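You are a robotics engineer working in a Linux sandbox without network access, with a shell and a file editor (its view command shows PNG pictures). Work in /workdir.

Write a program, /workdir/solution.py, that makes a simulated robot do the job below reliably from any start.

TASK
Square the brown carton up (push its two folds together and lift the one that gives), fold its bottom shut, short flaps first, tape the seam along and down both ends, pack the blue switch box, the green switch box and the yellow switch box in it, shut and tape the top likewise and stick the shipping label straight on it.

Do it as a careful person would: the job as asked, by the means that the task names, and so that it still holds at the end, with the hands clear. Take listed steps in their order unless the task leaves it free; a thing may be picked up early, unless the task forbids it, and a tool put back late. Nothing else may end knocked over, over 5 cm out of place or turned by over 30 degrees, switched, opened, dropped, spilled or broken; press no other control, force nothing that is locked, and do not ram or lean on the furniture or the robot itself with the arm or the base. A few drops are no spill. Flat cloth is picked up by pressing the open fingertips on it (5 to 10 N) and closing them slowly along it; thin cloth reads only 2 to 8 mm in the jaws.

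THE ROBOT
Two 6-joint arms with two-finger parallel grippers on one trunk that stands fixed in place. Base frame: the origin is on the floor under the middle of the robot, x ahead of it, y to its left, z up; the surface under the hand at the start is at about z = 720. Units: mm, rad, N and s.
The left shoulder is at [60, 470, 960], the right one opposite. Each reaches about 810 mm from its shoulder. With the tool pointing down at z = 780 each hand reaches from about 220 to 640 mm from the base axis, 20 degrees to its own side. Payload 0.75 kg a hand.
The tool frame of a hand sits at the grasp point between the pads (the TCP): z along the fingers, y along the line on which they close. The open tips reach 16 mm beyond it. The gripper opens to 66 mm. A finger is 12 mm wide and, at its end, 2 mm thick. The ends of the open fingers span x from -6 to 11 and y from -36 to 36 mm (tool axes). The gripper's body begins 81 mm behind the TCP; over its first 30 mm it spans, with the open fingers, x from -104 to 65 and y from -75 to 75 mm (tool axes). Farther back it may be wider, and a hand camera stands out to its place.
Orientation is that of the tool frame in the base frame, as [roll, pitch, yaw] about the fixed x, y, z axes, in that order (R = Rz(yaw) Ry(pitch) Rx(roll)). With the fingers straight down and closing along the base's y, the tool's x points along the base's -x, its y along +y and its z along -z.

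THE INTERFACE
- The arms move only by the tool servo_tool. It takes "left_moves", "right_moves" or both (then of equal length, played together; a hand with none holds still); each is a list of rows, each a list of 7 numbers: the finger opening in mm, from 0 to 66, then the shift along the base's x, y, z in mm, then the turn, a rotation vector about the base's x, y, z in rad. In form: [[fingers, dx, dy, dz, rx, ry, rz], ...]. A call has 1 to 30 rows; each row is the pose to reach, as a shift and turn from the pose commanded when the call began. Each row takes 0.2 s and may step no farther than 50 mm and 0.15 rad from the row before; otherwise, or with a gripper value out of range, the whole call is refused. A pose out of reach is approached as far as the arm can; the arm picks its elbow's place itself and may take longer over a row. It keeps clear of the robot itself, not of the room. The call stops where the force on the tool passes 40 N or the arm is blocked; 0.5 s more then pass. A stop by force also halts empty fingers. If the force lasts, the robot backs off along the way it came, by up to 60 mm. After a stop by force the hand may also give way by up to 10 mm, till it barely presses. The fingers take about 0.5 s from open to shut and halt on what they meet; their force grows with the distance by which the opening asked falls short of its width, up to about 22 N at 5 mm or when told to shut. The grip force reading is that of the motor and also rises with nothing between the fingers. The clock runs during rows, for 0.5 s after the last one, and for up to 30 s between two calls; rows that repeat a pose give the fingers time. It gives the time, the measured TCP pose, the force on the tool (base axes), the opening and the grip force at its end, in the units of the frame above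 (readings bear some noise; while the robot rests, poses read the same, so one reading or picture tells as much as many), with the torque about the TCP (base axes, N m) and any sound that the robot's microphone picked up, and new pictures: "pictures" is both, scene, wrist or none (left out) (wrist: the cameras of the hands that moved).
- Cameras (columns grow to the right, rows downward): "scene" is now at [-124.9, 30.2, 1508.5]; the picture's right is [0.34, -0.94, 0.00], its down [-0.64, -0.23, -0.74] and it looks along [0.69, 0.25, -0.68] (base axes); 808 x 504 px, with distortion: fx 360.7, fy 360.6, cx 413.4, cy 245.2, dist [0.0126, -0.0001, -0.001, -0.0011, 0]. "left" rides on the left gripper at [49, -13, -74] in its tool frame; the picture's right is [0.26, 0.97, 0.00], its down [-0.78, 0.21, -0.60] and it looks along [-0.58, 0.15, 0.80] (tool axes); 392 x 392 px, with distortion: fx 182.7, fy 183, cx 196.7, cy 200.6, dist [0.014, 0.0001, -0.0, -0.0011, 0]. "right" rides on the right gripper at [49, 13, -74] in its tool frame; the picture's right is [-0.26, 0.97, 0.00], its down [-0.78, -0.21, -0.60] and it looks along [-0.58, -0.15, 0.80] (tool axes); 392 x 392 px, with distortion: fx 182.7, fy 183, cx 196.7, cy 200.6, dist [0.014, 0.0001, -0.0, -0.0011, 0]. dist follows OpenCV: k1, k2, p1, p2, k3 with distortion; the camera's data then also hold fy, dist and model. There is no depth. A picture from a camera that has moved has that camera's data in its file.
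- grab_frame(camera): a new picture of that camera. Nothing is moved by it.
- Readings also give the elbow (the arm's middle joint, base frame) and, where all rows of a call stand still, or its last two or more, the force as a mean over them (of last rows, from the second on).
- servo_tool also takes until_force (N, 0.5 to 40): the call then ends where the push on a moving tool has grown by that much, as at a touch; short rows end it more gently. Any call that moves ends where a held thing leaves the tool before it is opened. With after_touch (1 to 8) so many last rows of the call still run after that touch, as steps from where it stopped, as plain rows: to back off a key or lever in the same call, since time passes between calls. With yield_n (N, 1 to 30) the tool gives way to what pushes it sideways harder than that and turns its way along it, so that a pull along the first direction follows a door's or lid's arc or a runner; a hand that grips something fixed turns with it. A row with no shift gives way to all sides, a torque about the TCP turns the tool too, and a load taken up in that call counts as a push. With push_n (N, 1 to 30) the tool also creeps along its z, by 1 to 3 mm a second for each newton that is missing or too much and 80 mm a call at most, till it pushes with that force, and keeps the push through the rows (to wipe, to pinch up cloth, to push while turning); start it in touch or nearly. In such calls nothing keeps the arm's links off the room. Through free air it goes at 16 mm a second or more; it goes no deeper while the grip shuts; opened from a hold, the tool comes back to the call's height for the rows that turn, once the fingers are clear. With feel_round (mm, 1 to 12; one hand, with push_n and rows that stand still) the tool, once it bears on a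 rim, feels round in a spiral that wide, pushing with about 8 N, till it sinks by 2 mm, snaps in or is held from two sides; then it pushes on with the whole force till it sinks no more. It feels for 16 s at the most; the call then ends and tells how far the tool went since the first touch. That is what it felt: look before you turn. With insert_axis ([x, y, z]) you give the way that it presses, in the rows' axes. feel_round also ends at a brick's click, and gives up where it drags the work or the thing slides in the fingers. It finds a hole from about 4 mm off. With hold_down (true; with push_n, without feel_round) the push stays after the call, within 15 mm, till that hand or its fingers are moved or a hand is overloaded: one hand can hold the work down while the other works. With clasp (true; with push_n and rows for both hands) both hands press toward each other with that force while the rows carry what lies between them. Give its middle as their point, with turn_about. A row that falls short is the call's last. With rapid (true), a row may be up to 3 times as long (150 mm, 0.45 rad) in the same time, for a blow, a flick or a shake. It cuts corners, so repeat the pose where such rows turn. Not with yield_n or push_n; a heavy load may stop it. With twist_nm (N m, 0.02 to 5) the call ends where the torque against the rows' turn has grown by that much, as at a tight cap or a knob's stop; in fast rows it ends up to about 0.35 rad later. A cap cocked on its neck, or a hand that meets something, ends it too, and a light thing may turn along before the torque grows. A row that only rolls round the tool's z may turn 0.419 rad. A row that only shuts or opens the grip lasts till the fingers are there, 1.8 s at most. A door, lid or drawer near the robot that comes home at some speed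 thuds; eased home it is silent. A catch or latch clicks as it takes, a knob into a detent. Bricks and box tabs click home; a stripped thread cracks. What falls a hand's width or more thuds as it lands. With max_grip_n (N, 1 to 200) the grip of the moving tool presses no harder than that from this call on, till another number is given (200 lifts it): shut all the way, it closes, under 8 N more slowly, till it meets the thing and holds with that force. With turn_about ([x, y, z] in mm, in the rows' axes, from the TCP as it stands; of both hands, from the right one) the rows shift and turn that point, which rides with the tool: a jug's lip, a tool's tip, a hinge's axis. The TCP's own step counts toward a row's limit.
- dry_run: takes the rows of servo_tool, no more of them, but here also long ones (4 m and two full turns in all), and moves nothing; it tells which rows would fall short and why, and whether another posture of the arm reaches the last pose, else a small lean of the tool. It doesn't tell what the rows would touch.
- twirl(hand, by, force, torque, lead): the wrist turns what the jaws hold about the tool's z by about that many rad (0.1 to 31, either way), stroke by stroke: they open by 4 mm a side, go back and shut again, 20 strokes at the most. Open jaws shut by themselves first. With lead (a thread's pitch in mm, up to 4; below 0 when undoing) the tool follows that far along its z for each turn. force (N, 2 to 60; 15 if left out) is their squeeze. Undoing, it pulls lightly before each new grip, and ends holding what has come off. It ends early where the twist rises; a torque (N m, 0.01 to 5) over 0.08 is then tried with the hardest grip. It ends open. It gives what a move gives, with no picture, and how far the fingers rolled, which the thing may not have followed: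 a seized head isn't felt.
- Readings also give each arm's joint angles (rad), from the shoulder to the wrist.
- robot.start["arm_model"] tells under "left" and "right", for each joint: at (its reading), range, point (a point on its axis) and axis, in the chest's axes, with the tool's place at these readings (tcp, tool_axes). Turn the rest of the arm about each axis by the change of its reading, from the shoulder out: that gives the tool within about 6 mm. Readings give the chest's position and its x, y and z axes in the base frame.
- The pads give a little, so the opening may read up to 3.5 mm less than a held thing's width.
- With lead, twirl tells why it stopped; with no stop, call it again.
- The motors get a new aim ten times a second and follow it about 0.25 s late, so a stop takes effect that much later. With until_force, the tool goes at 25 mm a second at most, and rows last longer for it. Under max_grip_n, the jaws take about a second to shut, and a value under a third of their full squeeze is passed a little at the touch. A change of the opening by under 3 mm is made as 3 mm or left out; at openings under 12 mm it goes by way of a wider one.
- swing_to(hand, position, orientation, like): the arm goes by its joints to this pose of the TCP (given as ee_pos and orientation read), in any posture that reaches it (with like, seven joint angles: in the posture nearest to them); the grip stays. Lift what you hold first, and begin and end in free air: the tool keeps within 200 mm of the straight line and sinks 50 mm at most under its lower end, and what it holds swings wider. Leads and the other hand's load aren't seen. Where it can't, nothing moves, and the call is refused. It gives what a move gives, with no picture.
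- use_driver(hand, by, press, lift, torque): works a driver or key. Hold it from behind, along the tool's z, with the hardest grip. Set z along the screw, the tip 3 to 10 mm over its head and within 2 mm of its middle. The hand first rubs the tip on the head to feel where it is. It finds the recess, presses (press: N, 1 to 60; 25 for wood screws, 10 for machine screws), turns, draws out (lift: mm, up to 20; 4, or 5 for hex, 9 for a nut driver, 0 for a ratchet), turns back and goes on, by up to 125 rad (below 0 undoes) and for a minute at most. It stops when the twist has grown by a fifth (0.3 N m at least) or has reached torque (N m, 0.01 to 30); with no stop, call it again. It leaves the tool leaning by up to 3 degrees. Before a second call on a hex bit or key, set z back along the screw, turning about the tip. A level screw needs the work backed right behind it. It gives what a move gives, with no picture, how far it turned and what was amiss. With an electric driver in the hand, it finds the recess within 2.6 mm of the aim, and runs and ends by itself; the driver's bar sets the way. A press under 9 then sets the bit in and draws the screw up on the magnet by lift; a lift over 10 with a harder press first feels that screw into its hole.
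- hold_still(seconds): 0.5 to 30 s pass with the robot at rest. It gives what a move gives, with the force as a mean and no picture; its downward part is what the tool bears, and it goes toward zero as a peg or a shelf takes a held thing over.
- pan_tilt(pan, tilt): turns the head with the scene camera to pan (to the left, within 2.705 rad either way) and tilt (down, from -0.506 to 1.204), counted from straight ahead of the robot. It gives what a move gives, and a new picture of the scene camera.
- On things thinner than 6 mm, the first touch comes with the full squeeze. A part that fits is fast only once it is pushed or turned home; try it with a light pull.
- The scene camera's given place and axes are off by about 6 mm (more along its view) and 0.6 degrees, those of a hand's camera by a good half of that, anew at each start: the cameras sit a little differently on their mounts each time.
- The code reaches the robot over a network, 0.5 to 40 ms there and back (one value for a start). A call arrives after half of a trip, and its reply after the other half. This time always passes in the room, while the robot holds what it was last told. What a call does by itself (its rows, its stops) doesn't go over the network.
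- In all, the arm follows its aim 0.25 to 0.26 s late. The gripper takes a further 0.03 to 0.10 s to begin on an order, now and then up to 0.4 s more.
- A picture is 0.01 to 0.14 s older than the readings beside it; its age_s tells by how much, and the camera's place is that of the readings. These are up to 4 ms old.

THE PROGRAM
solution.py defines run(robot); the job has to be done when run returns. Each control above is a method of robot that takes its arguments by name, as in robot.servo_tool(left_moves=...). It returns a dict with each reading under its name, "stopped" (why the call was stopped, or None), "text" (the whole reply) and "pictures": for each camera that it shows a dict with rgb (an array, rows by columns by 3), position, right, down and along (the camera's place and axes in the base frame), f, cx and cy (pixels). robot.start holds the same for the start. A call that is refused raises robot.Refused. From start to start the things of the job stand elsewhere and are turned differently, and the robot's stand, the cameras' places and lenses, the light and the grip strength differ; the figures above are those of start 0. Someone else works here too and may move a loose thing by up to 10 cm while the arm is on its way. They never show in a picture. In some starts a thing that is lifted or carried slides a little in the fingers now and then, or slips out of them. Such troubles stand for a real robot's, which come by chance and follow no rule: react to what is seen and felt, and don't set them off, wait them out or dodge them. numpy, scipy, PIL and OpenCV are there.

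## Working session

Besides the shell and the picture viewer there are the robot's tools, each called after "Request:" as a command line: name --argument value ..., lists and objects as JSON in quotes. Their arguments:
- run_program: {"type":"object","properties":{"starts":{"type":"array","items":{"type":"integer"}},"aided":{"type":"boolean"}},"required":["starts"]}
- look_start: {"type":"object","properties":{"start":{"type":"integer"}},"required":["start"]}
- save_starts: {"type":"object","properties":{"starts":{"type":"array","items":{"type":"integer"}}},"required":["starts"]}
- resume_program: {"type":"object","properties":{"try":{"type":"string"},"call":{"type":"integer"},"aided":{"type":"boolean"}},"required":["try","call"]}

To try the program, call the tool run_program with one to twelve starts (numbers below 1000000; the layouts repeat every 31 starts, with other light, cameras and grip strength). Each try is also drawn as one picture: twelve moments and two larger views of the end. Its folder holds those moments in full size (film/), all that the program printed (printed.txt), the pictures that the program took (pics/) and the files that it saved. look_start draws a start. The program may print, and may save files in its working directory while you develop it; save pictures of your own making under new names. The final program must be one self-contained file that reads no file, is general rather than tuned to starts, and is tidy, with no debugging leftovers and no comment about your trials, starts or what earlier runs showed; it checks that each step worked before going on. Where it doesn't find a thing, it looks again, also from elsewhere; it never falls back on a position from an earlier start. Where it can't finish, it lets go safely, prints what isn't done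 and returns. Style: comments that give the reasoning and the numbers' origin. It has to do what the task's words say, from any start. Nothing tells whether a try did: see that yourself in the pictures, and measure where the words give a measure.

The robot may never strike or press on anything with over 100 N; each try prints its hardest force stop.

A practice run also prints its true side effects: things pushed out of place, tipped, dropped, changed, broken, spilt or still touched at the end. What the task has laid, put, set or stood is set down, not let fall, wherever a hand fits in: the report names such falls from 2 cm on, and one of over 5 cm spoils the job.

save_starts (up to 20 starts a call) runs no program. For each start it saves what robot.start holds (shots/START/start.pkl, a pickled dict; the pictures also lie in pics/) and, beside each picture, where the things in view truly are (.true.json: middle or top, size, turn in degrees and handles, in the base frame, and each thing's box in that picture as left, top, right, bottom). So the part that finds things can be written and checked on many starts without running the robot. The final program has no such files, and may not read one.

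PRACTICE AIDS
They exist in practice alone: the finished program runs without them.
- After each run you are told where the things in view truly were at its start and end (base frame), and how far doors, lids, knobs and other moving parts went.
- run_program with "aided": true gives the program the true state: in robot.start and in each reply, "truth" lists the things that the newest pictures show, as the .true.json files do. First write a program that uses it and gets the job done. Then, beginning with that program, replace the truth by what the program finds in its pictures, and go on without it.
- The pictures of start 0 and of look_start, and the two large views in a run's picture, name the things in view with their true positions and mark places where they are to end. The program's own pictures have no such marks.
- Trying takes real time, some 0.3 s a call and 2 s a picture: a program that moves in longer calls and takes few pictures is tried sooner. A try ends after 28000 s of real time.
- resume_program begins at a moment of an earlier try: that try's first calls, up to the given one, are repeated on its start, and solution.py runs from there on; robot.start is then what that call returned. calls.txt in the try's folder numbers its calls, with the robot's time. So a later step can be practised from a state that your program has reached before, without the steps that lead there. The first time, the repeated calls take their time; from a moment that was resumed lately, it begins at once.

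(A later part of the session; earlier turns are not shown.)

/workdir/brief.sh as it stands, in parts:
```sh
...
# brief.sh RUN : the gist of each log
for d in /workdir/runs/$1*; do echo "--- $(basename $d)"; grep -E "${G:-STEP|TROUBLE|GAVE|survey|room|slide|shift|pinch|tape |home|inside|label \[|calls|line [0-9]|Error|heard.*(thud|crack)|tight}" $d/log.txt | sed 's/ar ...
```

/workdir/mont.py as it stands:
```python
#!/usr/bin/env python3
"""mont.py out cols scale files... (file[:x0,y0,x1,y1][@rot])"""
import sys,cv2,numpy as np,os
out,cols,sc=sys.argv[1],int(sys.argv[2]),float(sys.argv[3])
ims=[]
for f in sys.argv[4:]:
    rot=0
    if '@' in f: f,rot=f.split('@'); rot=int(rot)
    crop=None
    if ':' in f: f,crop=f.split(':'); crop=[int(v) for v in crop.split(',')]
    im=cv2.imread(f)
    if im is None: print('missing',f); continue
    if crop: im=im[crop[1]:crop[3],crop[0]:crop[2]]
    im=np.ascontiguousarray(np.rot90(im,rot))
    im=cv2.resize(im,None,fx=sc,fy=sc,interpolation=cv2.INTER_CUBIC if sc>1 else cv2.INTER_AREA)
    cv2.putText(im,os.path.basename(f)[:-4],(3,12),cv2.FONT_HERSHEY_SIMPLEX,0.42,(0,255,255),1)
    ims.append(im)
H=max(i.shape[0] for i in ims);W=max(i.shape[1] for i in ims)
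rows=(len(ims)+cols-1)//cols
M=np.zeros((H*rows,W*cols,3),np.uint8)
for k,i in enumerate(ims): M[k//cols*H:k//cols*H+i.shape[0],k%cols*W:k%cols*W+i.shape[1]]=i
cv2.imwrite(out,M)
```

Request:
run_program --starts '[9,12,19,22]' --aided true

```text
start 9: the program ran to its end; ended at 395 s after 174 calls; force stops 0; side effects: none; picture: runs/077_start9/film.png
truly, at the start (base frame, mm): brown carton middle [378.0, -150.0, 722.0], turned -90.0 degrees; blue switch box middle [373.0, 15.0, 743.0], turned 2.0 degrees; brown carton inside top [333.0, -150.0, 803.0], turned -90.0 degrees; green switch box middle [379.0, 101.0, 743.0], turned -1.0 degrees; yellow switch box middle [373.0, 187.0, 743.0], turned 1.0 degrees; shipping label middle [533.0, 100.0, 795.0], turned -90.0 degrees; brown carton back top flap middle [469.0, -310.0, 731.0], turned to 0.0 degrees (shut 90.0, open 0.0); brown carton back wall middle [378.0, -310.0, 731.0], turned to 178.0 degrees (shut 90.0, open 0.0); brown carton front top flap middle [469.0, -150.0, 722.0], turned to 0.0 degrees (shut 90.0, open 0.0); brown carton left top flap middle [465.0, -120.0, 728.0], turned to 0.0 degrees (shut 90.0, open 0.0); brown carton left wall middle [378.0, -120.0, 728.0], turned to 2.0 degrees (shut 90.0, open 0.0); brown carton back bottom flap middle [287.0, -310.0, 731.0], turned to 0.0 degrees (shut 90.0, open 0.0); brown carton front bottom flap middle [287.0, -150.0, 722.0], turned to 0.0 degrees (shut 90.0, open 0.0); brown carton left bottom flap middle [291.0, -120.0, 728.0], turned to 0.0 degrees (shut 90.0, open 0.0); label feeder middle [559.0, 100.0, 757.0], turned -90.0 degrees; red tape gun middle [412.0, -538.0, 749.0], turned 6.0 degrees
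truly, at the end (base frame, mm): brown carton middle [378.0, -150.0, 722.0], turned -90.0 degrees; blue switch box middle [373.0, 15.0, 743.0], turned 2.0 degrees; brown carton inside top [333.0, -150.0, 803.0], turned -90.0 degrees; green switch box middle [379.0, 101.0, 743.0], turned -1.0 degrees; yellow switch box middle [373.0, 187.0, 743.0], turned 1.0 degrees; shipping label middle [533.0, 100.0, 795.0], turned -90.0 degrees; red tape gun middle [412.0, -538.0, 749.0], turned 6.0 degrees; brown carton right wall middle [378.0, -340.0, 725.0], turned to 2.0 degrees (shut 90.0, open 0.0); brown carton back bottom flap middle [287.0, -310.0, 731.0], turned to 0.0 degrees (shut 90.0, open 0.0); brown carton back wall middle [378.0, -310.0, 731.0], turned to 178.0 degrees (shut 90.0, open 0.0)
truly, parts that move: brown carton back top flap turns from 90 (shut) to 0 (open) degrees: 0 at the start, 0 to 0 on the way, 0 at the end; brown carton back wall turns from 90 (shut) to 0 (open) degrees: 178 at the start, 178 to 178 on the way, 178 at the end; brown carton front top flap turns from 90 (shut) to 0 (open) degrees: 0 at the start, 0 to 0 on the way, 0 at the end; brown carton left top flap turns from 90 (shut) to 0 (open) degrees: 0 at the start, 0 to 0 on the way, 0 at the end; brown carton left wall turns from 90 (shut) to 0 (open) degrees: 2 at the start, 2 to 2 on the way, 2 at the end; brown carton back bottom flap turns from 90 (shut) to 0 (open) degrees: 0 at the start, 0 to 0 on the way, 0 at the end; brown carton front bottom flap turns from 90 (shut) to 0 (open) degrees: 0 at the start, 0 to 0 on the way, 0 at the end; brown carton left bottom flap turns from 90 (shut) to 0 (open) degrees: 0 at the start, 0 to 0 on the way, 0 at the end
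Stopped, because it did not work.  Not done: squaring the carton up, standing it bottom up, folding the bottom shut, taping the bottom, turning the carton over, packing the boxes, folding the top shut, taping the top, sticking the label on.

start 12: the program ran to its end; ended at 465 s after 196 calls; force stops 0; side effects: none; picture: runs/077_start12/film.png
truly, at the start (base frame, mm): brown carton middle [409.0, -220.0, 722.0], turned 7.0 degrees; blue switch box middle [366.0, -22.0, 743.0], turned 16.0 degrees; brown carton inside top [414.0, -264.0, 803.0], turned 7.0 degrees; green switch box middle [403.0, 72.0, 743.0], turned 4.0 degrees; yellow switch box middle [325.0, 186.0, 743.0], turned -175.0 degrees; shipping label middle [553.0, 87.0, 795.0], turned -88.0 degrees; brown carton left bottom flap middle [390.0, -310.0, 728.0], turned to 0.0 degrees (shut 90.0, open 0.0); brown carton left wall middle [379.0, -224.0, 728.0], turned to 2.0 degrees (shut 90.0, open 0.0); brown carton front bottom flap middle [420.0, -311.0, 722.0], turned to 0.0 degrees (shut 90.0, open 0.0); brown carton left top flap middle [368.0, -137.0, 728.0], turned to 0.0 degrees (shut 90.0, open 0.0); brown carton front top flap middle [398.0, -129.0, 722.0], turned to 0.0 degrees (shut 90.0, open 0.0); brown carton back bottom flap middle [579.0, -291.0, 731.0], turned to 0.0 degrees (shut 90.0, open 0.0); brown carton back wall middle [568.0, -201.0, 731.0], turned to 178.0 degrees (shut 90.0, open 0.0); red tape gun middle [427.0, -507.0, 749.0], turned 0.0 degrees; label feeder middle [579.0, 88.0, 757.0], turned -88.0 degrees; brown carton back top flap middle [557.0, -110.0, 731.0], turned to 0.0 degrees (shut 90.0, open 0.0)
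truly, at the end (base frame, mm): brown carton middle [242.0, -184.0, 722.0], turned -28.0 degrees; blue switch box middle [568.0, -389.0, 743.0], turned 8.0 degrees; brown carton inside top [221.0, -223.0, 803.0], turned -28.0 degrees; green switch box middle [403.0, 72.0, 743.0], turned 4.0 degrees; yellow switch box middle [325.0, 186.0, 743.0], turned -175.0 degrees; shipping label middle [553.0, 87.0, 795.0], turned -88.0 degrees; red tape gun middle [427.0, -507.0, 749.0], turned 0.0 degrees; brown carton back bottom flap middle [341.0, -339.0, 731.0], turned to 0.4 degrees (shut 90.0, open 0.0)
truly, parts that move: brown carton left bottom flap turns from 90 (shut) to 0 (open) degrees: 0 at the start, 0 to 0 on the way, -0 at the end; brown carton left wall turns from 90 (shut) to 0 (open) degrees: 2 at the start, 2 to 2 on the way, 2 at the end; brown carton front bottom flap turns from 90 (shut) to 0 (open) degrees: 0 at the start, 0 to 0 on the way, 0 at the end; brown carton left top flap turns from 90 (shut) to 0 (open) degrees: 0 at the start, 0 to 0.5 on the way, 0.3 at the end; brown carton front top flap turns from 90 (shut) to 0 (open) degrees: 0 at the start, -0.1 to 0 on the way, -0 at the end; brown carton back bottom flap turns from 90 (shut) to 0 (open) degrees: 0 at the start, 0 to 0.6 on the way, 0.4 at the end; brown carton back wall turns from 90 (shut) to 0 (open) degrees: 178 at the start, 178 to 178 on the way, 178 at the end; brown carton back top flap turns from 90 (shut) to 0 (open) degrees: 0 at the start, 0 to 0.5 on the way, 0.4 at the end
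Stopped, because it did not work.  Not done: squaring the carton up, standing it bottom up, folding the bottom shut, taping the bottom, turning the carton over, packing the boxes, folding the top shut, taping the top, sticking the label on.

start 19: the program ran to its end; ended at 572 s after 257 calls; force stops 8, the hardest at 49 N; side effects: none; picture: runs/077_start19/film.png
truly, at the start (base frame, mm): brown carton middle [418.0, -219.0, 722.0], turned -100.0 degrees; blue switch box middle [342.0, -35.0, 743.0], turned 3.0 degrees; brown carton inside top [374.0, -212.0, 803.0], turned -100.0 degrees; green switch box middle [335.0, 62.0, 743.0], turned -1.0 degrees; yellow switch box middle [402.0, 139.0, 743.0], turned 8.0 degrees; shipping label middle [522.0, 21.0, 795.0], turned -92.0 degrees; brown carton back top flap middle [481.0, -392.0, 731.0], turned to 0.0 degrees (shut 90.0, open 0.0); brown carton back wall middle [391.0, -377.0, 731.0], turned to 178.0 degrees (shut 90.0, open 0.0); brown carton front top flap middle [508.0, -234.0, 722.0], turned to 0.0 degrees (shut 90.0, open 0.0); brown carton back bottom flap middle [301.0, -361.0, 731.0], turned to 0.0 degrees (shut 90.0, open 0.0); brown carton left top flap middle [509.0, -204.0, 728.0], turned to 0.0 degrees (shut 90.0, open 0.0); brown carton left wall middle [423.0, -189.0, 728.0], turned to 2.0 degrees (shut 90.0, open 0.0); label feeder middle [548.0, 20.0, 757.0], turned -92.0 degrees; brown carton front bottom flap middle [328.0, -204.0, 722.0], turned to 0.0 degrees (shut 90.0, open 0.0); brown carton left bottom flap middle [337.0, -175.0, 728.0], turned to 0.0 degrees (shut 90.0, open 0.0); leaflet middle [772.0, -313.0, 853.0], turned -90.0 degrees
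truly, at the end (base frame, mm): blue switch box middle [631.0, -207.0, 743.0], turned 55.0 degrees; brown carton inside top [299.0, -142.0, 803.0], turned -85.0 degrees; green switch box middle [335.0, 62.0, 743.0], turned -1.0 degrees; yellow switch box middle [402.0, 139.0, 743.0], turned 8.0 degrees; shipping label middle [522.0, 21.0, 795.0], turned -92.0 degrees; red tape gun middle [527.0, -615.0, 749.0], turned 2.0 degrees; brown carton right wall middle [361.0, -328.0, 725.0], turned to 2.0 degrees (shut 90.0, open 0.0); brown carton back bottom flap middle [267.0, -306.0, 731.0], turned to 0.0 degrees (shut 90.0, open 0.0); brown carton back wall middle [358.0, -298.0, 731.0], turned to 178.0 degrees (shut 90.0, open 0.0)
truly, parts that move: brown carton back top flap turns from 90 (shut) to 0 (open) degrees: 0 at the start, 0 to 0 on the way, 0 at the end; brown carton back wall turns from 90 (shut) to 0 (open) degrees: 178 at the start, 178 to 178 on the way, 178 at the end; brown carton front top flap turns from 90 (shut) to 0 (open) degrees: 0 at the start, 0 to 0.2 on the way, 0.2 at the end; brown carton back bottom flap turns from 90 (shut) to 0 (open) degrees: 0 at the start, 0 to 0 on the way, 0 at the end; brown carton left top flap turns from 90 (shut) to 0 (open) degrees: 0 at the start, 0 to 0 on the way, 0 at the end; brown carton left wall turns from 90 (shut) to 0 (open) degrees: 2 at the start, 2 to 2 on the way, 2 at the end; brown carton front bottom flap turns from 90 (shut) to 0 (open) degrees: 0 at the start, 0 to 0.1 on the way, 0.1 at the end; brown carton left bottom flap turns from 90 (shut) to 0 (open) degrees: 0 at the start, 0 to 0.4 on the way, 0.1 at the end
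Stopped, because a hand was stopped: stopped in row 2 (right hand): the force on the tool passed its limit at 42 N (the readings are from after the stop); the commanded pose is now the measured one.  Not done: squaring the carton up, standing it bottom up, folding the bottom shut, taping the bottom, turning the carton over, packing the boxes, folding the top shut, taping the top, sticking the label on.

start 22: the program ran to its end; ended at 505 s after 206 calls; force stops 0; side effects: none; picture: runs/077_start22/film.png
truly, at the start (base frame, mm): brown carton middle [483.0, 10.0, 722.0], turned -99.0 degrees; blue switch box middle [287.0, 55.0, 743.0], turned -92.0 degrees; brown carton inside top [439.0, 17.0, 803.0], turned -99.0 degrees; green switch box middle [397.0, 218.0, 743.0], turned -6.0 degrees; yellow switch box middle [416.0, 320.0, 743.0], turned 11.0 degrees; shipping label middle [562.0, 293.0, 795.0], turned -105.0 degrees; brown carton left bottom flap middle [402.0, 53.0, 728.0], turned to 0.0 degrees (shut 90.0, open 0.0); brown carton front bottom flap middle [393.0, 24.0, 722.0], turned to 0.0 degrees (shut 90.0, open 0.0); label feeder middle [587.0, 287.0, 757.0], turned -105.0 degrees; brown carton back bottom flap middle [369.0, -134.0, 731.0], turned to 0.0 degrees (shut 90.0, open 0.0); brown carton left wall middle [488.0, 40.0, 728.0], turned to 2.0 degrees (shut 90.0, open 0.0); brown carton back wall middle [459.0, -148.0, 731.0], turned to 178.0 degrees (shut 90.0, open 0.0); brown carton left top flap middle [574.0, 27.0, 728.0], turned to 0.0 degrees (shut 90.0, open 0.0); brown carton front top flap middle [574.0, -4.0, 722.0], turned to 0.0 degrees (shut 90.0, open 0.0); brown carton back top flap middle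 [549.0, -162.0, 731.0], turned to 0.0 degrees (shut 90.0, open 0.0)
truly, at the end (base frame, mm): blue switch box middle [287.0, 55.0, 743.0], turned -92.0 degrees; brown carton inside top [421.0, 3.0, 803.0], turned -96.0 degrees; green switch box middle [397.0, 218.0, 743.0], turned -6.0 degrees; yellow switch box middle [416.0, 320.0, 743.0], turned 11.0 degrees; shipping label middle [562.0, 293.0, 795.0], turned -105.0 degrees; red tape gun middle [446.0, -434.0, 749.0], turned 20.0 degrees
truly, parts that move: brown carton left bottom flap turns from 90 (shut) to 0 (open) degrees: 0 at the start, 0 to 0 on the way, 0 at the end; brown carton front bottom flap turns from 90 (shut) to 0 (open) degrees: 0 at the start, 0 to 0.1 on the way, 0.1 at the end; brown carton back bottom flap turns from 90 (shut) to 0 (open) degrees: 0 at the start, 0 to 0 on the way, 0 at the end; brown carton left wall turns from 90 (shut) to 0 (open) degrees: 2 at the start, 2 to 2 on the way, 2 at the end; brown carton back wall turns from 90 (shut) to 0 (open) degrees: 178 at the start, 178 to 178 on the way, 178 at the end; brown carton left top flap turns from 90 (shut) to 0 (open) degrees: 0 at the start, 0 to 0 on the way, 0 at the end; brown carton front top flap turns from 90 (shut) to 0 (open) degrees: 0 at the start, 0 to 0.1 on the way, 0.1 at the end; brown carton back top flap turns from 90 (shut) to 0 (open) degrees: 0 at the start, 0 to 0 on the way, 0 at the end
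Stopped, because it did not work.  Not done: squaring the carton up, standing it bottom up, folding the bottom shut, taping the bottom, turning the carton over, packing the boxes, folding the top shut, taping the top, sticking the label on.
```

```bash
cd /workdir; for s in 9 12 19 22; do echo "=== $s"; grep -v "T#" runs/077_start$s/log.txt | sed 's/array//g;s/  */ /g' | cut -c1-135 | head -${H:-34}; done
```

```text
=== 9
== STEP 0 finding the things call 0
 survey 0.54 [-0.4 0.6 -0.5 -0.8 1.9 1.3] [ 0.7 0.5 -0.4 -1. -1.2 -5.8]
== STEP 1 squaring the carton up call 44
 room 4.3 [ 379.9 -227.4 -89.4] [([ 360., -208., -90.])]
 shift blue [373.2 15.8 2.7] ('right', ([ 640., -200., 55.]))
 box blue [369.1 19.2 3. ] 1.0
#48 y_box.take_box R 370 19 780 e 1 -0 -2 a0 F -0 0 2 w66 | 
 box blue [373.6 18.8 3.2] 0.53
#50 ake_box.let_go R 370 19 780 e 1 -0 -2 a0 F -0 0 1 w66 | 
#51 y_box.take_box R 373 20 859 e -1 1 2 a0 F 0 1 -2 w66 | 
 room 4.3 [ 379.9 -227.4 -89.3] [([ 360., -208., -90.])]
 shift blue [373. 15.7 3. ] ('right', ([ 640., -200., 55.]))
 box blue [369.1 20. 2.9] 1.0
#57 y_box.take_box R 370 18 782 e 1 -2 0 a0 F 0 -0 1 w66 | 
 box blue [373.1 19.2 3.2] 0.52
#59 ake_box.let_go R 370 18 782 e 1 -2 -0 a0 F 0 0 2 w66 | 
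#60 y_box.take_box R 373 22 858 e -0 2 1 a0 F 0 1 -2 w66 | 
 room 4.3 [ 380. -227.5 -89.4] [([ 360., -208., -90.])]
 shift blue [373.2 15.8 2.7] ('right', ([ 640., -200., 55.]))
 box blue [368.6 19.9 3. ] 1.0
#66 y_box.take_box R 370 19 783 e 1 -1 1 a0 F -1 0 1 w66 | 
 box blue [373.2 18.9 3.1] 0.57
#68 ake_box.let_go R 370 19 783 e 1 -1 1 a0 F 0 0 2 w66 | 
#69 y_box.take_box R 372 19 857 e -1 0 -0 a0 F 0 1 -2 w66 | 
 room 4.3 [ 380. -227.4 -89.3] [([ 360., -208., -90.])]
 shift blue [373.2 15.8 2.6] ('right', ([ 640., -200., 55.]))
 box blue [369.3 19.7 3. ] 1.0
#75 y_box.take_box R 370 19 783 e 1 -1 1 a0 F -1 -0 0 w66 | 
 box blue [372.7 19.2 3.3] 0.49
#77 ake_box.let_go R 370 19 781 e 1 -1 -1 a0 F 0 -0 1 w66 | 
#78 y_box.take_box R 370 19 857 e -2 -1 0 a0 F 1 2 -1 w66 | 
 room 4.3 [ 380. -227.4 -89.3] [([ 360., -208., -90.])]
 shift blue [373.2 15.9 2.8] ('right', ([ 640., -200., 55.]))
 box blue [369.5 18.9 2.8] 1.0
=== 12
== STEP 0 finding the things call 0
 survey 0.57 [ 1. 0.3 -0.2 -4.4 -0.1 2.1] [ 0.4 -0.2 -0.1 0.9 -2.6 2. ]
== STEP 1 squaring the carton up call 44
 room 7.1 [ 494.3 -203.3 7.7] [([ 320. , -220. , 7.7]), ([ 320., -220., -95.]), ([ 360., -220., -95.])]
 shift blue [371.5 -17.6 15.1] ('right', ([ 580. , -380. , 9.8]))
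 box blue [371.2 -15.9 16.8] 0.97
#48 y_box.take_box R 370 -16 781 e -1 -0 -1 a0 F 0 -0 0 w66 | 
 box blue [372.2 -17.6 16.6] 0.74
#50 ake_box.let_go R 370 -16 780 e -1 -0 -2 a1 F 0 0 1 w66 | 
#51 y_box.take_box R 372 -16 858 e 0 1 1 a0 F 0 1 -2 w66 | 
 room 7.2 [ 494.3 -203.3 7.7] [([ 320. , -220. , 7.7]), ([ 320., -220., -95.]), ([ 360., -220., -95.])]
 shift blue [371.6 -17.6 15.3] ('right', ([ 580. , -380. , 9.8]))
 box blue [371.9 -15.4 17.2] 0.96
#57 y_box.take_box R 369 -16 780 e -2 -0 -2 a0 F 0 1 1 w66 | 
 box blue [372.3 -17.5 16.6] 0.75
#59 ake_box.let_go R 370 -15 779 e -2 0 -3 a0 F 1 1 2 w66 | 
#60 y_box.take_box R 372 -15 856 e -0 3 -1 a1 F 1 1 -2 w66 | 
 room 7.1 [ 494.3 -203.3 7.7] [([ 320. , -220. , 7.7]), ([ 320., -220., -95.]), ([ 360., -220., -95.])]
 shift blue [371.5 -17.6 15.2] ('right', ([ 580. , -380. , 9.8]))
 box blue [371.6 -15.5 16.9] 0.96
#66 y_box.take_box R 370 -16 781 e -1 0 -1 a0 F 1 0 1 w66 | 
 box blue [372.2 -17.5 16.6] 0.77
#68 ake_box.let_go R 371 -15 781 e -1 0 -1 a0 F -1 0 2 w66 | 
#69 y_box.take_box R 371 -13 857 e -1 4 -0 a0 F 1 1 -2 w66 | 
 room 7.1 [ 494.3 -203.2 7.7] [([ 320. , -220. , 7.7]), ([ 320., -220., -95.]), ([ 360., -220., -95.])]
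 shift blue [371.5 -17.6 15.3] ('right', ([ 580. , -380. , 9.8]))
 box blue [371.6 -15.8 17.2] 0.98
#75 y_box.take_box R 369 -17 782 e -3 -1 -0 a0 F 0 1 1 w66 | 
 box blue [372. -18.1 16.6] 0.71
#77 ake_box.let_go R 369 -17 781 e -3 -1 -1 a0 F 0 0 1 w66 | 
#78 y_box.take_box R 373 -15 858 e 1 3 1 a0 F 1 0 -2 w66 | 
 room 7.1 [ 494.3 -203.3 7.7] [([ 320. , -220. , 7.7]), ([ 320., -220., -95.]), ([ 360., -220., -95.])]
 shift blue [371.6 -17.6 15.1] ('right', ([ 580. , -380. , 9.8]))
 box blue [372.1 -16.2 16.8] 0.96
=== 19
== STEP 0 finding the things call 0
 survey 0.55 [-1.5 0.3 -0.3 1.9 1.5 -1.7] [ 2.4 0. -0.1 -4.6 -3. -3.1]
== STEP 1 squaring the carton up call 44
 room 4.5 [ 413.3 -294.5 -98.9] [([ 360., -244., -85.])]
 shift blue [349.8 -34.7 3.9] ('right', ([ 640., -200., 55.]))
 box blue [345.9 -33.6 4.2] 1.0
#48 y_box.take_box R 346 -34 781 e 0 -0 -1 a0 F 1 1 2 w66 | 
 box blue [347.8 -34. 4. ] 1.0
#50 y_box.take_box R 347 -35 747 e -1 -1 -0 a0 F -2 -4 2 w66 | 
#51 y_box.take_box R 348 -33 747 e 0 1 -0 a0 F -4 -4 4 w52 | 
#52 e_box.back_off R 347 -34 848 e -1 -0 1 a0 F 0 -0 -4 w52 | 
#55 x.set_box_down R 639 -200 763 e -1 0 1 a1 F -0 0 2 w52 | 
 tight 56 rry_box.set_box_down r furn -15 arms 737 things 99
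#56 x.set_box_down R 639 -199 748 e -1 1 1 a0 F -6 -3 4 w52 | 
#57 ox_down.let_go R 639 -199 745 e -1 1 -2 a0 F -6 -1 2 w66 | 
#58 _down.back_off R 639 -201 837 e -1 -1 0 a0 F -0 -0 -2 w66 | 
 room 1.5 [ 413.3 -294.4 -98.9] [([ 360., -244., -85.])]
 slide 3 of 4 (([ 380., -117., 745.]), 60) (([ 406., -377., 744.]), 80)
#62 slide.begin L 381 -122 800 e -2 -1 -0 a0 F -1 1 1 w0 | 
#64 slide.begin R 407 -377 797 e 1 -0 -1 a0 F 1 -1 1 w0 | 
#66 oom_made.slide L 382 -122 742 e -1 -0 0 a0 F -2 4 1 w0 | R 406 -377 741 e 0 0 1 a0 F 0 0 1 w0 | 
#67 oom_made.slide L 381 -120 728 e -2 1 -2 a1 F -5 11 14 w0 | R 405 -377 734 e -1 -0 6 a0 F -14 -4 36 w0 | 
#68 oom_made.slide L 378 -122 734 e 0 0 0 a0 F -3 6 1 w0 | R 405 -376 735 e 0 0 0 a0 F -1 -0 0 w0 | stopped in row 2 (right hand): the 
 TROUBLE a hand was stopped: stopped in row 2 (right hand): the force on the tool passed its limit at 41 N (the readings are from after
#69 ithdraw.let_go R 404 -378 734 e -1 -2 -0 a0 F -1 1 -2 w14 | 
#70 epeat.withdraw R 409 -376 888 e 4 -1 3 a1 F -0 0 -4 w14 | 
#72 ithdraw.let_go L 382 -125 739 e 4 -3 5 a0 F -0 -1 -1 w14 | 
#73 epeat.withdraw L 383 -128 893 e 4 -5 9 a1 F 0 -0 -2 w14 | 
 room 1.5 [ 412. -290.6 -96.8] [([ 360., -244., -85.])]
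 slide 2 of 3 (([ 372., -114., 745.]), 60) (([ 407., -373., 744.]), 80)
#79 slide.begin L 372 -123 801 e -3 -4 1 a0 F -0 0 1 w0 | 
#81 slide.begin R 407 -372 796 e -1 1 -2 a0 F 0 -1 1 w0 | 
#83 oom_made.slide L 371 -121 742 e -4 -2 -0 a0 F -3 6 2 w0 | R 408 -371 740 e 0 2 -0 a0 F 1 -0 1 w0 | 
#84 oom_made.slide L 372 -120 728 e -3 -0 -2 a0 F -6 9 14 w0 | R 406 -373 734 e -1 1 6 a0 F -13 -4 36 w0 | 
=== 22
== STEP 0 finding the things call 0
 survey 0.61 [-1.2 0.4 -0.3 2. 0.5 2.3] [ 1.2 0.1 -0.3 -2.1 -1.7 0.8]
== STEP 1 squaring the carton up call 44
 room 1.3 [475.1 -66.6 -98.6] []
#49 step.square_up L 504 136 724 e -2 -2 1 a0 F -2 2 0 w66 | R 444 -269 724 e -0 0 -0 a0 F -3 -1 1 w66 | 
#50 nexpr>.squeeze L 498 121 726 e -7 -8 2 a1 F -3 3 2 w66 | R 446 -256 725 e 0 3 1 a1 F -2 -2 1 w66 | 
#51 step.square_up L 508 154 792 e -1 1 -2 a0 F 5 -3 -2 w66 | R 434 -338 784 e -0 0 -0 a0 F 3 0 -3 w66 | 
 found lying [474.9 -63.2 -98.7] corner 3 flaps [0. 0. 0. 0.] share 0.99
 room 2.1 [475.6 -63.5 -98.6] []
#59 step.square_up L 505 141 724 e -1 -0 0 a0 F -4 2 2 w66 | R 445 -266 723 e 0 1 -0 a0 F -6 -4 8 w66 | 
#60 nexpr>.squeeze L 501 124 726 e -4 -8 2 a1 F -5 4 3 w66 | R 445 -253 724 e -1 4 1 a0 F -4 -3 2 w66 | 
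#61 step.square_up L 508 156 795 e -1 0 2 a0 F 6 -4 -2 w66 | R 434 -336 784 e -0 -0 -0 a0 F 4 1 -2 w66 | 
 found lying [475.6 -61. -98.9] corner 3 flaps [0. 0. 0. 0.] share 0.99
 room 2.5 [476.1 -61.1 -98.9] []
#69 step.square_up L 506 143 723 e -2 -1 -0 a0 F -4 3 2 w66 | R 442 -263 724 e -2 1 0 a0 F -3 -2 3 w66 | 
#70 nexpr>.squeeze L 502 128 725 e -4 -6 1 a1 F -5 5 3 w66 | R 445 -252 726 e -1 2 2 a0 F -3 -4 1 w66 | 
#71 step.square_up L 509 158 793 e -1 -0 -1 a1 F 4 -3 -1 w66 | R 434 -333 784 e 1 0 -0 a0 F 4 0 -2 w66 | 
 found lying [476.1 -59.3 -99.1] corner 2 flaps [0. 0. 0. 0.] share 1.00
 room 2.8 [476.5 -59.5 -99. ] [([468., -88., -90.])]
 slide 3 of 3 (([507., 105., 744.]), 80) (([ 460., -190., 744.]), 80)
#77 slide.begin L 505 102 801 e -2 -3 3 a0 F -2 1 0 w0 | 
#79 slide.begin R 461 -191 798 e 1 -1 0 a0 F -4 -2 2 w0 | 
#81 oom_made.slide L 505 105 741 e -2 -0 1 a0 F 1 0 1 w0 | R 462 -191 741 e 1 -2 1 a0 F 0 0 1 w0 | 
#82 oom_made.slide L 506 106 728 e -2 2 -0 a1 F -8 7 17 w0 | R 461 -192 734 e 1 -2 6 a0 F -13 -9 31 w0 | 
#83 oom_made.slide L 492 100 726 e 2 8 -2 a1 F 5 1 4 w0 | R 469 -201 735 e 2 4 7 a1 F 2 6 8 w0 | 
#84 oom_made.slide L 474 86 727 e 2 7 -1 a1 F 5 0 5 w0 | R 477 -216 736 e 4 4 8 a1 F 4 5 7 w0 | 
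#85 oom_made.slide L 475 85 727 e 2 7 -1 a1 F 1 1 4 w0 | R 476 -217 735 e 3 3 7 a1 F 3 3 9 w0 | 
#86 oom_made.slide L 474 77 788 e 2 -1 0 a0 F 2 -3 -2 w0 | R 473 -220 788 e 0 0 -0 a0 F -0 1 -2 w0 | 
 room 0.5 [473.2 -81.7 -91.3] []
#91 quare_up.begin L 477 128 794 e -1 2 0 a1 F -2 2 1 w66 | 
#93 quare_up.begin R 469 -288 793 e 1 -1 -0 a0 F -2 -1 1 w66 | 
#95 step.square_up L 479 125 724 e 1 -0 0 a0 F -2 1 2 w66 | R 467 -288 724 e -1 -1 -0 a0 F -2 -1 2 w66 | 
#96 nexpr>.squeeze L 474 107 727 e -4 -9 4 a1 F -3 3 1 w66 | R 467 -271 726 e -2 6 2 a1 F -4 -2 1 w66 | 
#97 step.square_up L 479 140 793 e 1 -0 -1 a0 F 4 -2 -2 w66 | R 465 -357 784 e -1 -0 0 a0 F 4 0 -2 w66 | 
```

```bash
cd /workdir && python3 mont.py v/a.png 4 1 runs/077_start9/c049_right.png:0,0,392,392 runs/077_start12/c049_right.png:0,0,392,392 runs/077_start19/c049_right.png:0,0,392,392 runs/077_start22/c048_scene.png:250,80,640,400; for s in 12 22; do grep -v "T#" runs/077_start$s/log.txt | sed 's/array//g;s/  */ /g' | cut -c1-135 | tail -22 | head -18; done
```

```text
 slide 6 of 14 (([ 348., -103., 745.]), 65) (([ 542., -304., 744.]), 80)
#179 oom_made.slide L 348 -108 742 e -2 -0 0 a0 F -2 3 2 w0 | R 540 -302 741 e -2 2 1 a0 F -0 0 1 w0 | 
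#180 oom_made.slide L 348 -109 733 e -2 -1 4 a1 F -3 4 15 w0 | R 539 -303 730 e -3 1 2 a1 F -11 -5 22 w0 | 
#181 oom_made.slide L 315 -105 733 e 5 2 4 a0 F 6 -6 5 w0 | R 504 -302 730 e 1 2 2 a1 F 6 2 5 w0 | 
#182 oom_made.slide L 315 -105 733 e 5 3 4 a0 F 3 -5 3 w0 | R 504 -303 730 e 1 2 2 a1 F 4 1 4 w0 | 
#183 oom_made.slide L 329 -111 734 e -2 -3 4 a1 F -4 6 15 w0 | R 482 -334 730 e 1 3 2 a0 F 5 4 5 w0 | 
#184 oom_made.slide L 350 -115 734 e -3 -3 4 a0 F -5 7 14 w0 | R 454 -364 730 e -0 1 2 a0 F 5 3 5 w0 | 
#185 oom_made.slide L 370 -124 734 e -2 -3 5 a1 F -5 6 12 w0 | R 422 -386 729 e 1 2 1 a0 F 6 3 7 w0 | 
#186 oom_made.slide L 370 -123 733 e -2 -2 3 a0 F -3 4 13 w0 | R 422 -387 729 e 1 1 1 a1 F 2 2 7 w0 | 
#187 oom_made.slide L 372 -122 791 e 0 -2 1 a0 F 2 -2 -2 w0 | R 421 -387 789 e -0 1 1 a0 F -1 0 -2 w0 | 
GAVE UP it did not work
#188 ithdraw.let_go R 421 -387 789 e 0 1 1 a0 F -1 0 -2 w14 | 
#189 e_off.withdraw R 421 -387 939 e -1 1 1 a1 F 0 0 -2 w14 | 
#191 ithdraw.let_go L 373 -123 794 e 1 -3 4 a1 F 5 -8 -2 w14 | 
#192 e_off.withdraw L 370 -119 939 e -2 1 -0 a0 F -3 5 -1 w14 | 
 blue 196 [568.0, -389.0, 743.0] 8.0 0
 green 196 [403.0, 72.0, 743.0] 4.0 0
 label feeder 194 [579.0, 88.0, 757.0] -88.0 0
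#183 slide.begin L 488 84 797 e 2 -1 -1 a1 F -3 3 -0 w0 | 
#185 slide.begin R 449 -209 800 e -1 3 2 a0 F -2 -1 0 w0 | 
#187 oom_made.slide L 486 84 739 e 1 -0 -1 a0 F 1 -1 1 w0 | R 447 -210 739 e -3 1 -1 a1 F -1 -1 2 w0 | 
#188 oom_made.slide L 484 87 727 e -1 2 -1 a1 F -6 6 16 w0 | R 448 -211 735 e -3 1 7 a0 F -11 -6 30 w0 | 
#189 oom_made.slide L 480 84 727 e 4 6 -1 a1 F 5 -1 4 w0 | R 448 -215 735 e -1 5 7 a1 F 3 5 7 w0 | 
#190 oom_made.slide L 479 84 726 e 4 7 -2 a1 F 3 -2 4 w0 | R 448 -214 735 e -1 5 7 a1 F 0 2 9 w0 | 
#191 oom_made.slide L 475 78 789 e -0 1 1 a0 F 0 -0 -2 w0 | R 448 -219 787 e -1 1 -1 a0 F -0 -0 -3 w0 | 
 room 1.6 [460. -84. -95.6] []
#196 quare_up.begin L 481 119 794 e 1 -3 0 a0 F -3 1 1 w66 | 
#198 quare_up.begin R 440 -287 795 e -0 2 1 a0 F -2 0 1 w66 | 
#200 step.square_up L 480 121 725 e -0 -1 1 a0 F -2 2 2 w66 | R 440 -287 725 e -0 2 1 a0 F -3 -0 1 w66 | 
#201 nexpr>.squeeze L 474 105 726 e -5 -7 3 a1 F -4 5 3 w66 | R 442 -273 726 e 1 5 2 a1 F -4 -3 2 w66 | 
#202 step.square_up L 481 137 793 e -1 -0 -1 a0 F 4 -4 -2 w66 | R 433 -358 784 e -0 0 0 a0 F 4 0 -4 w66 | 
 found lying [460.3 -79.1 -95.9] corner 2 flaps [0. 0. 0. 0.] share 0.91
GAVE UP it did not work
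 blue 206 [287.0, 55.0, 743.0] -92.0 0
 green 206 [397.0, 218.0, 743.0] -6.0 0
 label feeder 203 [587.0, 287.0, 757.0] -105.0 0
```

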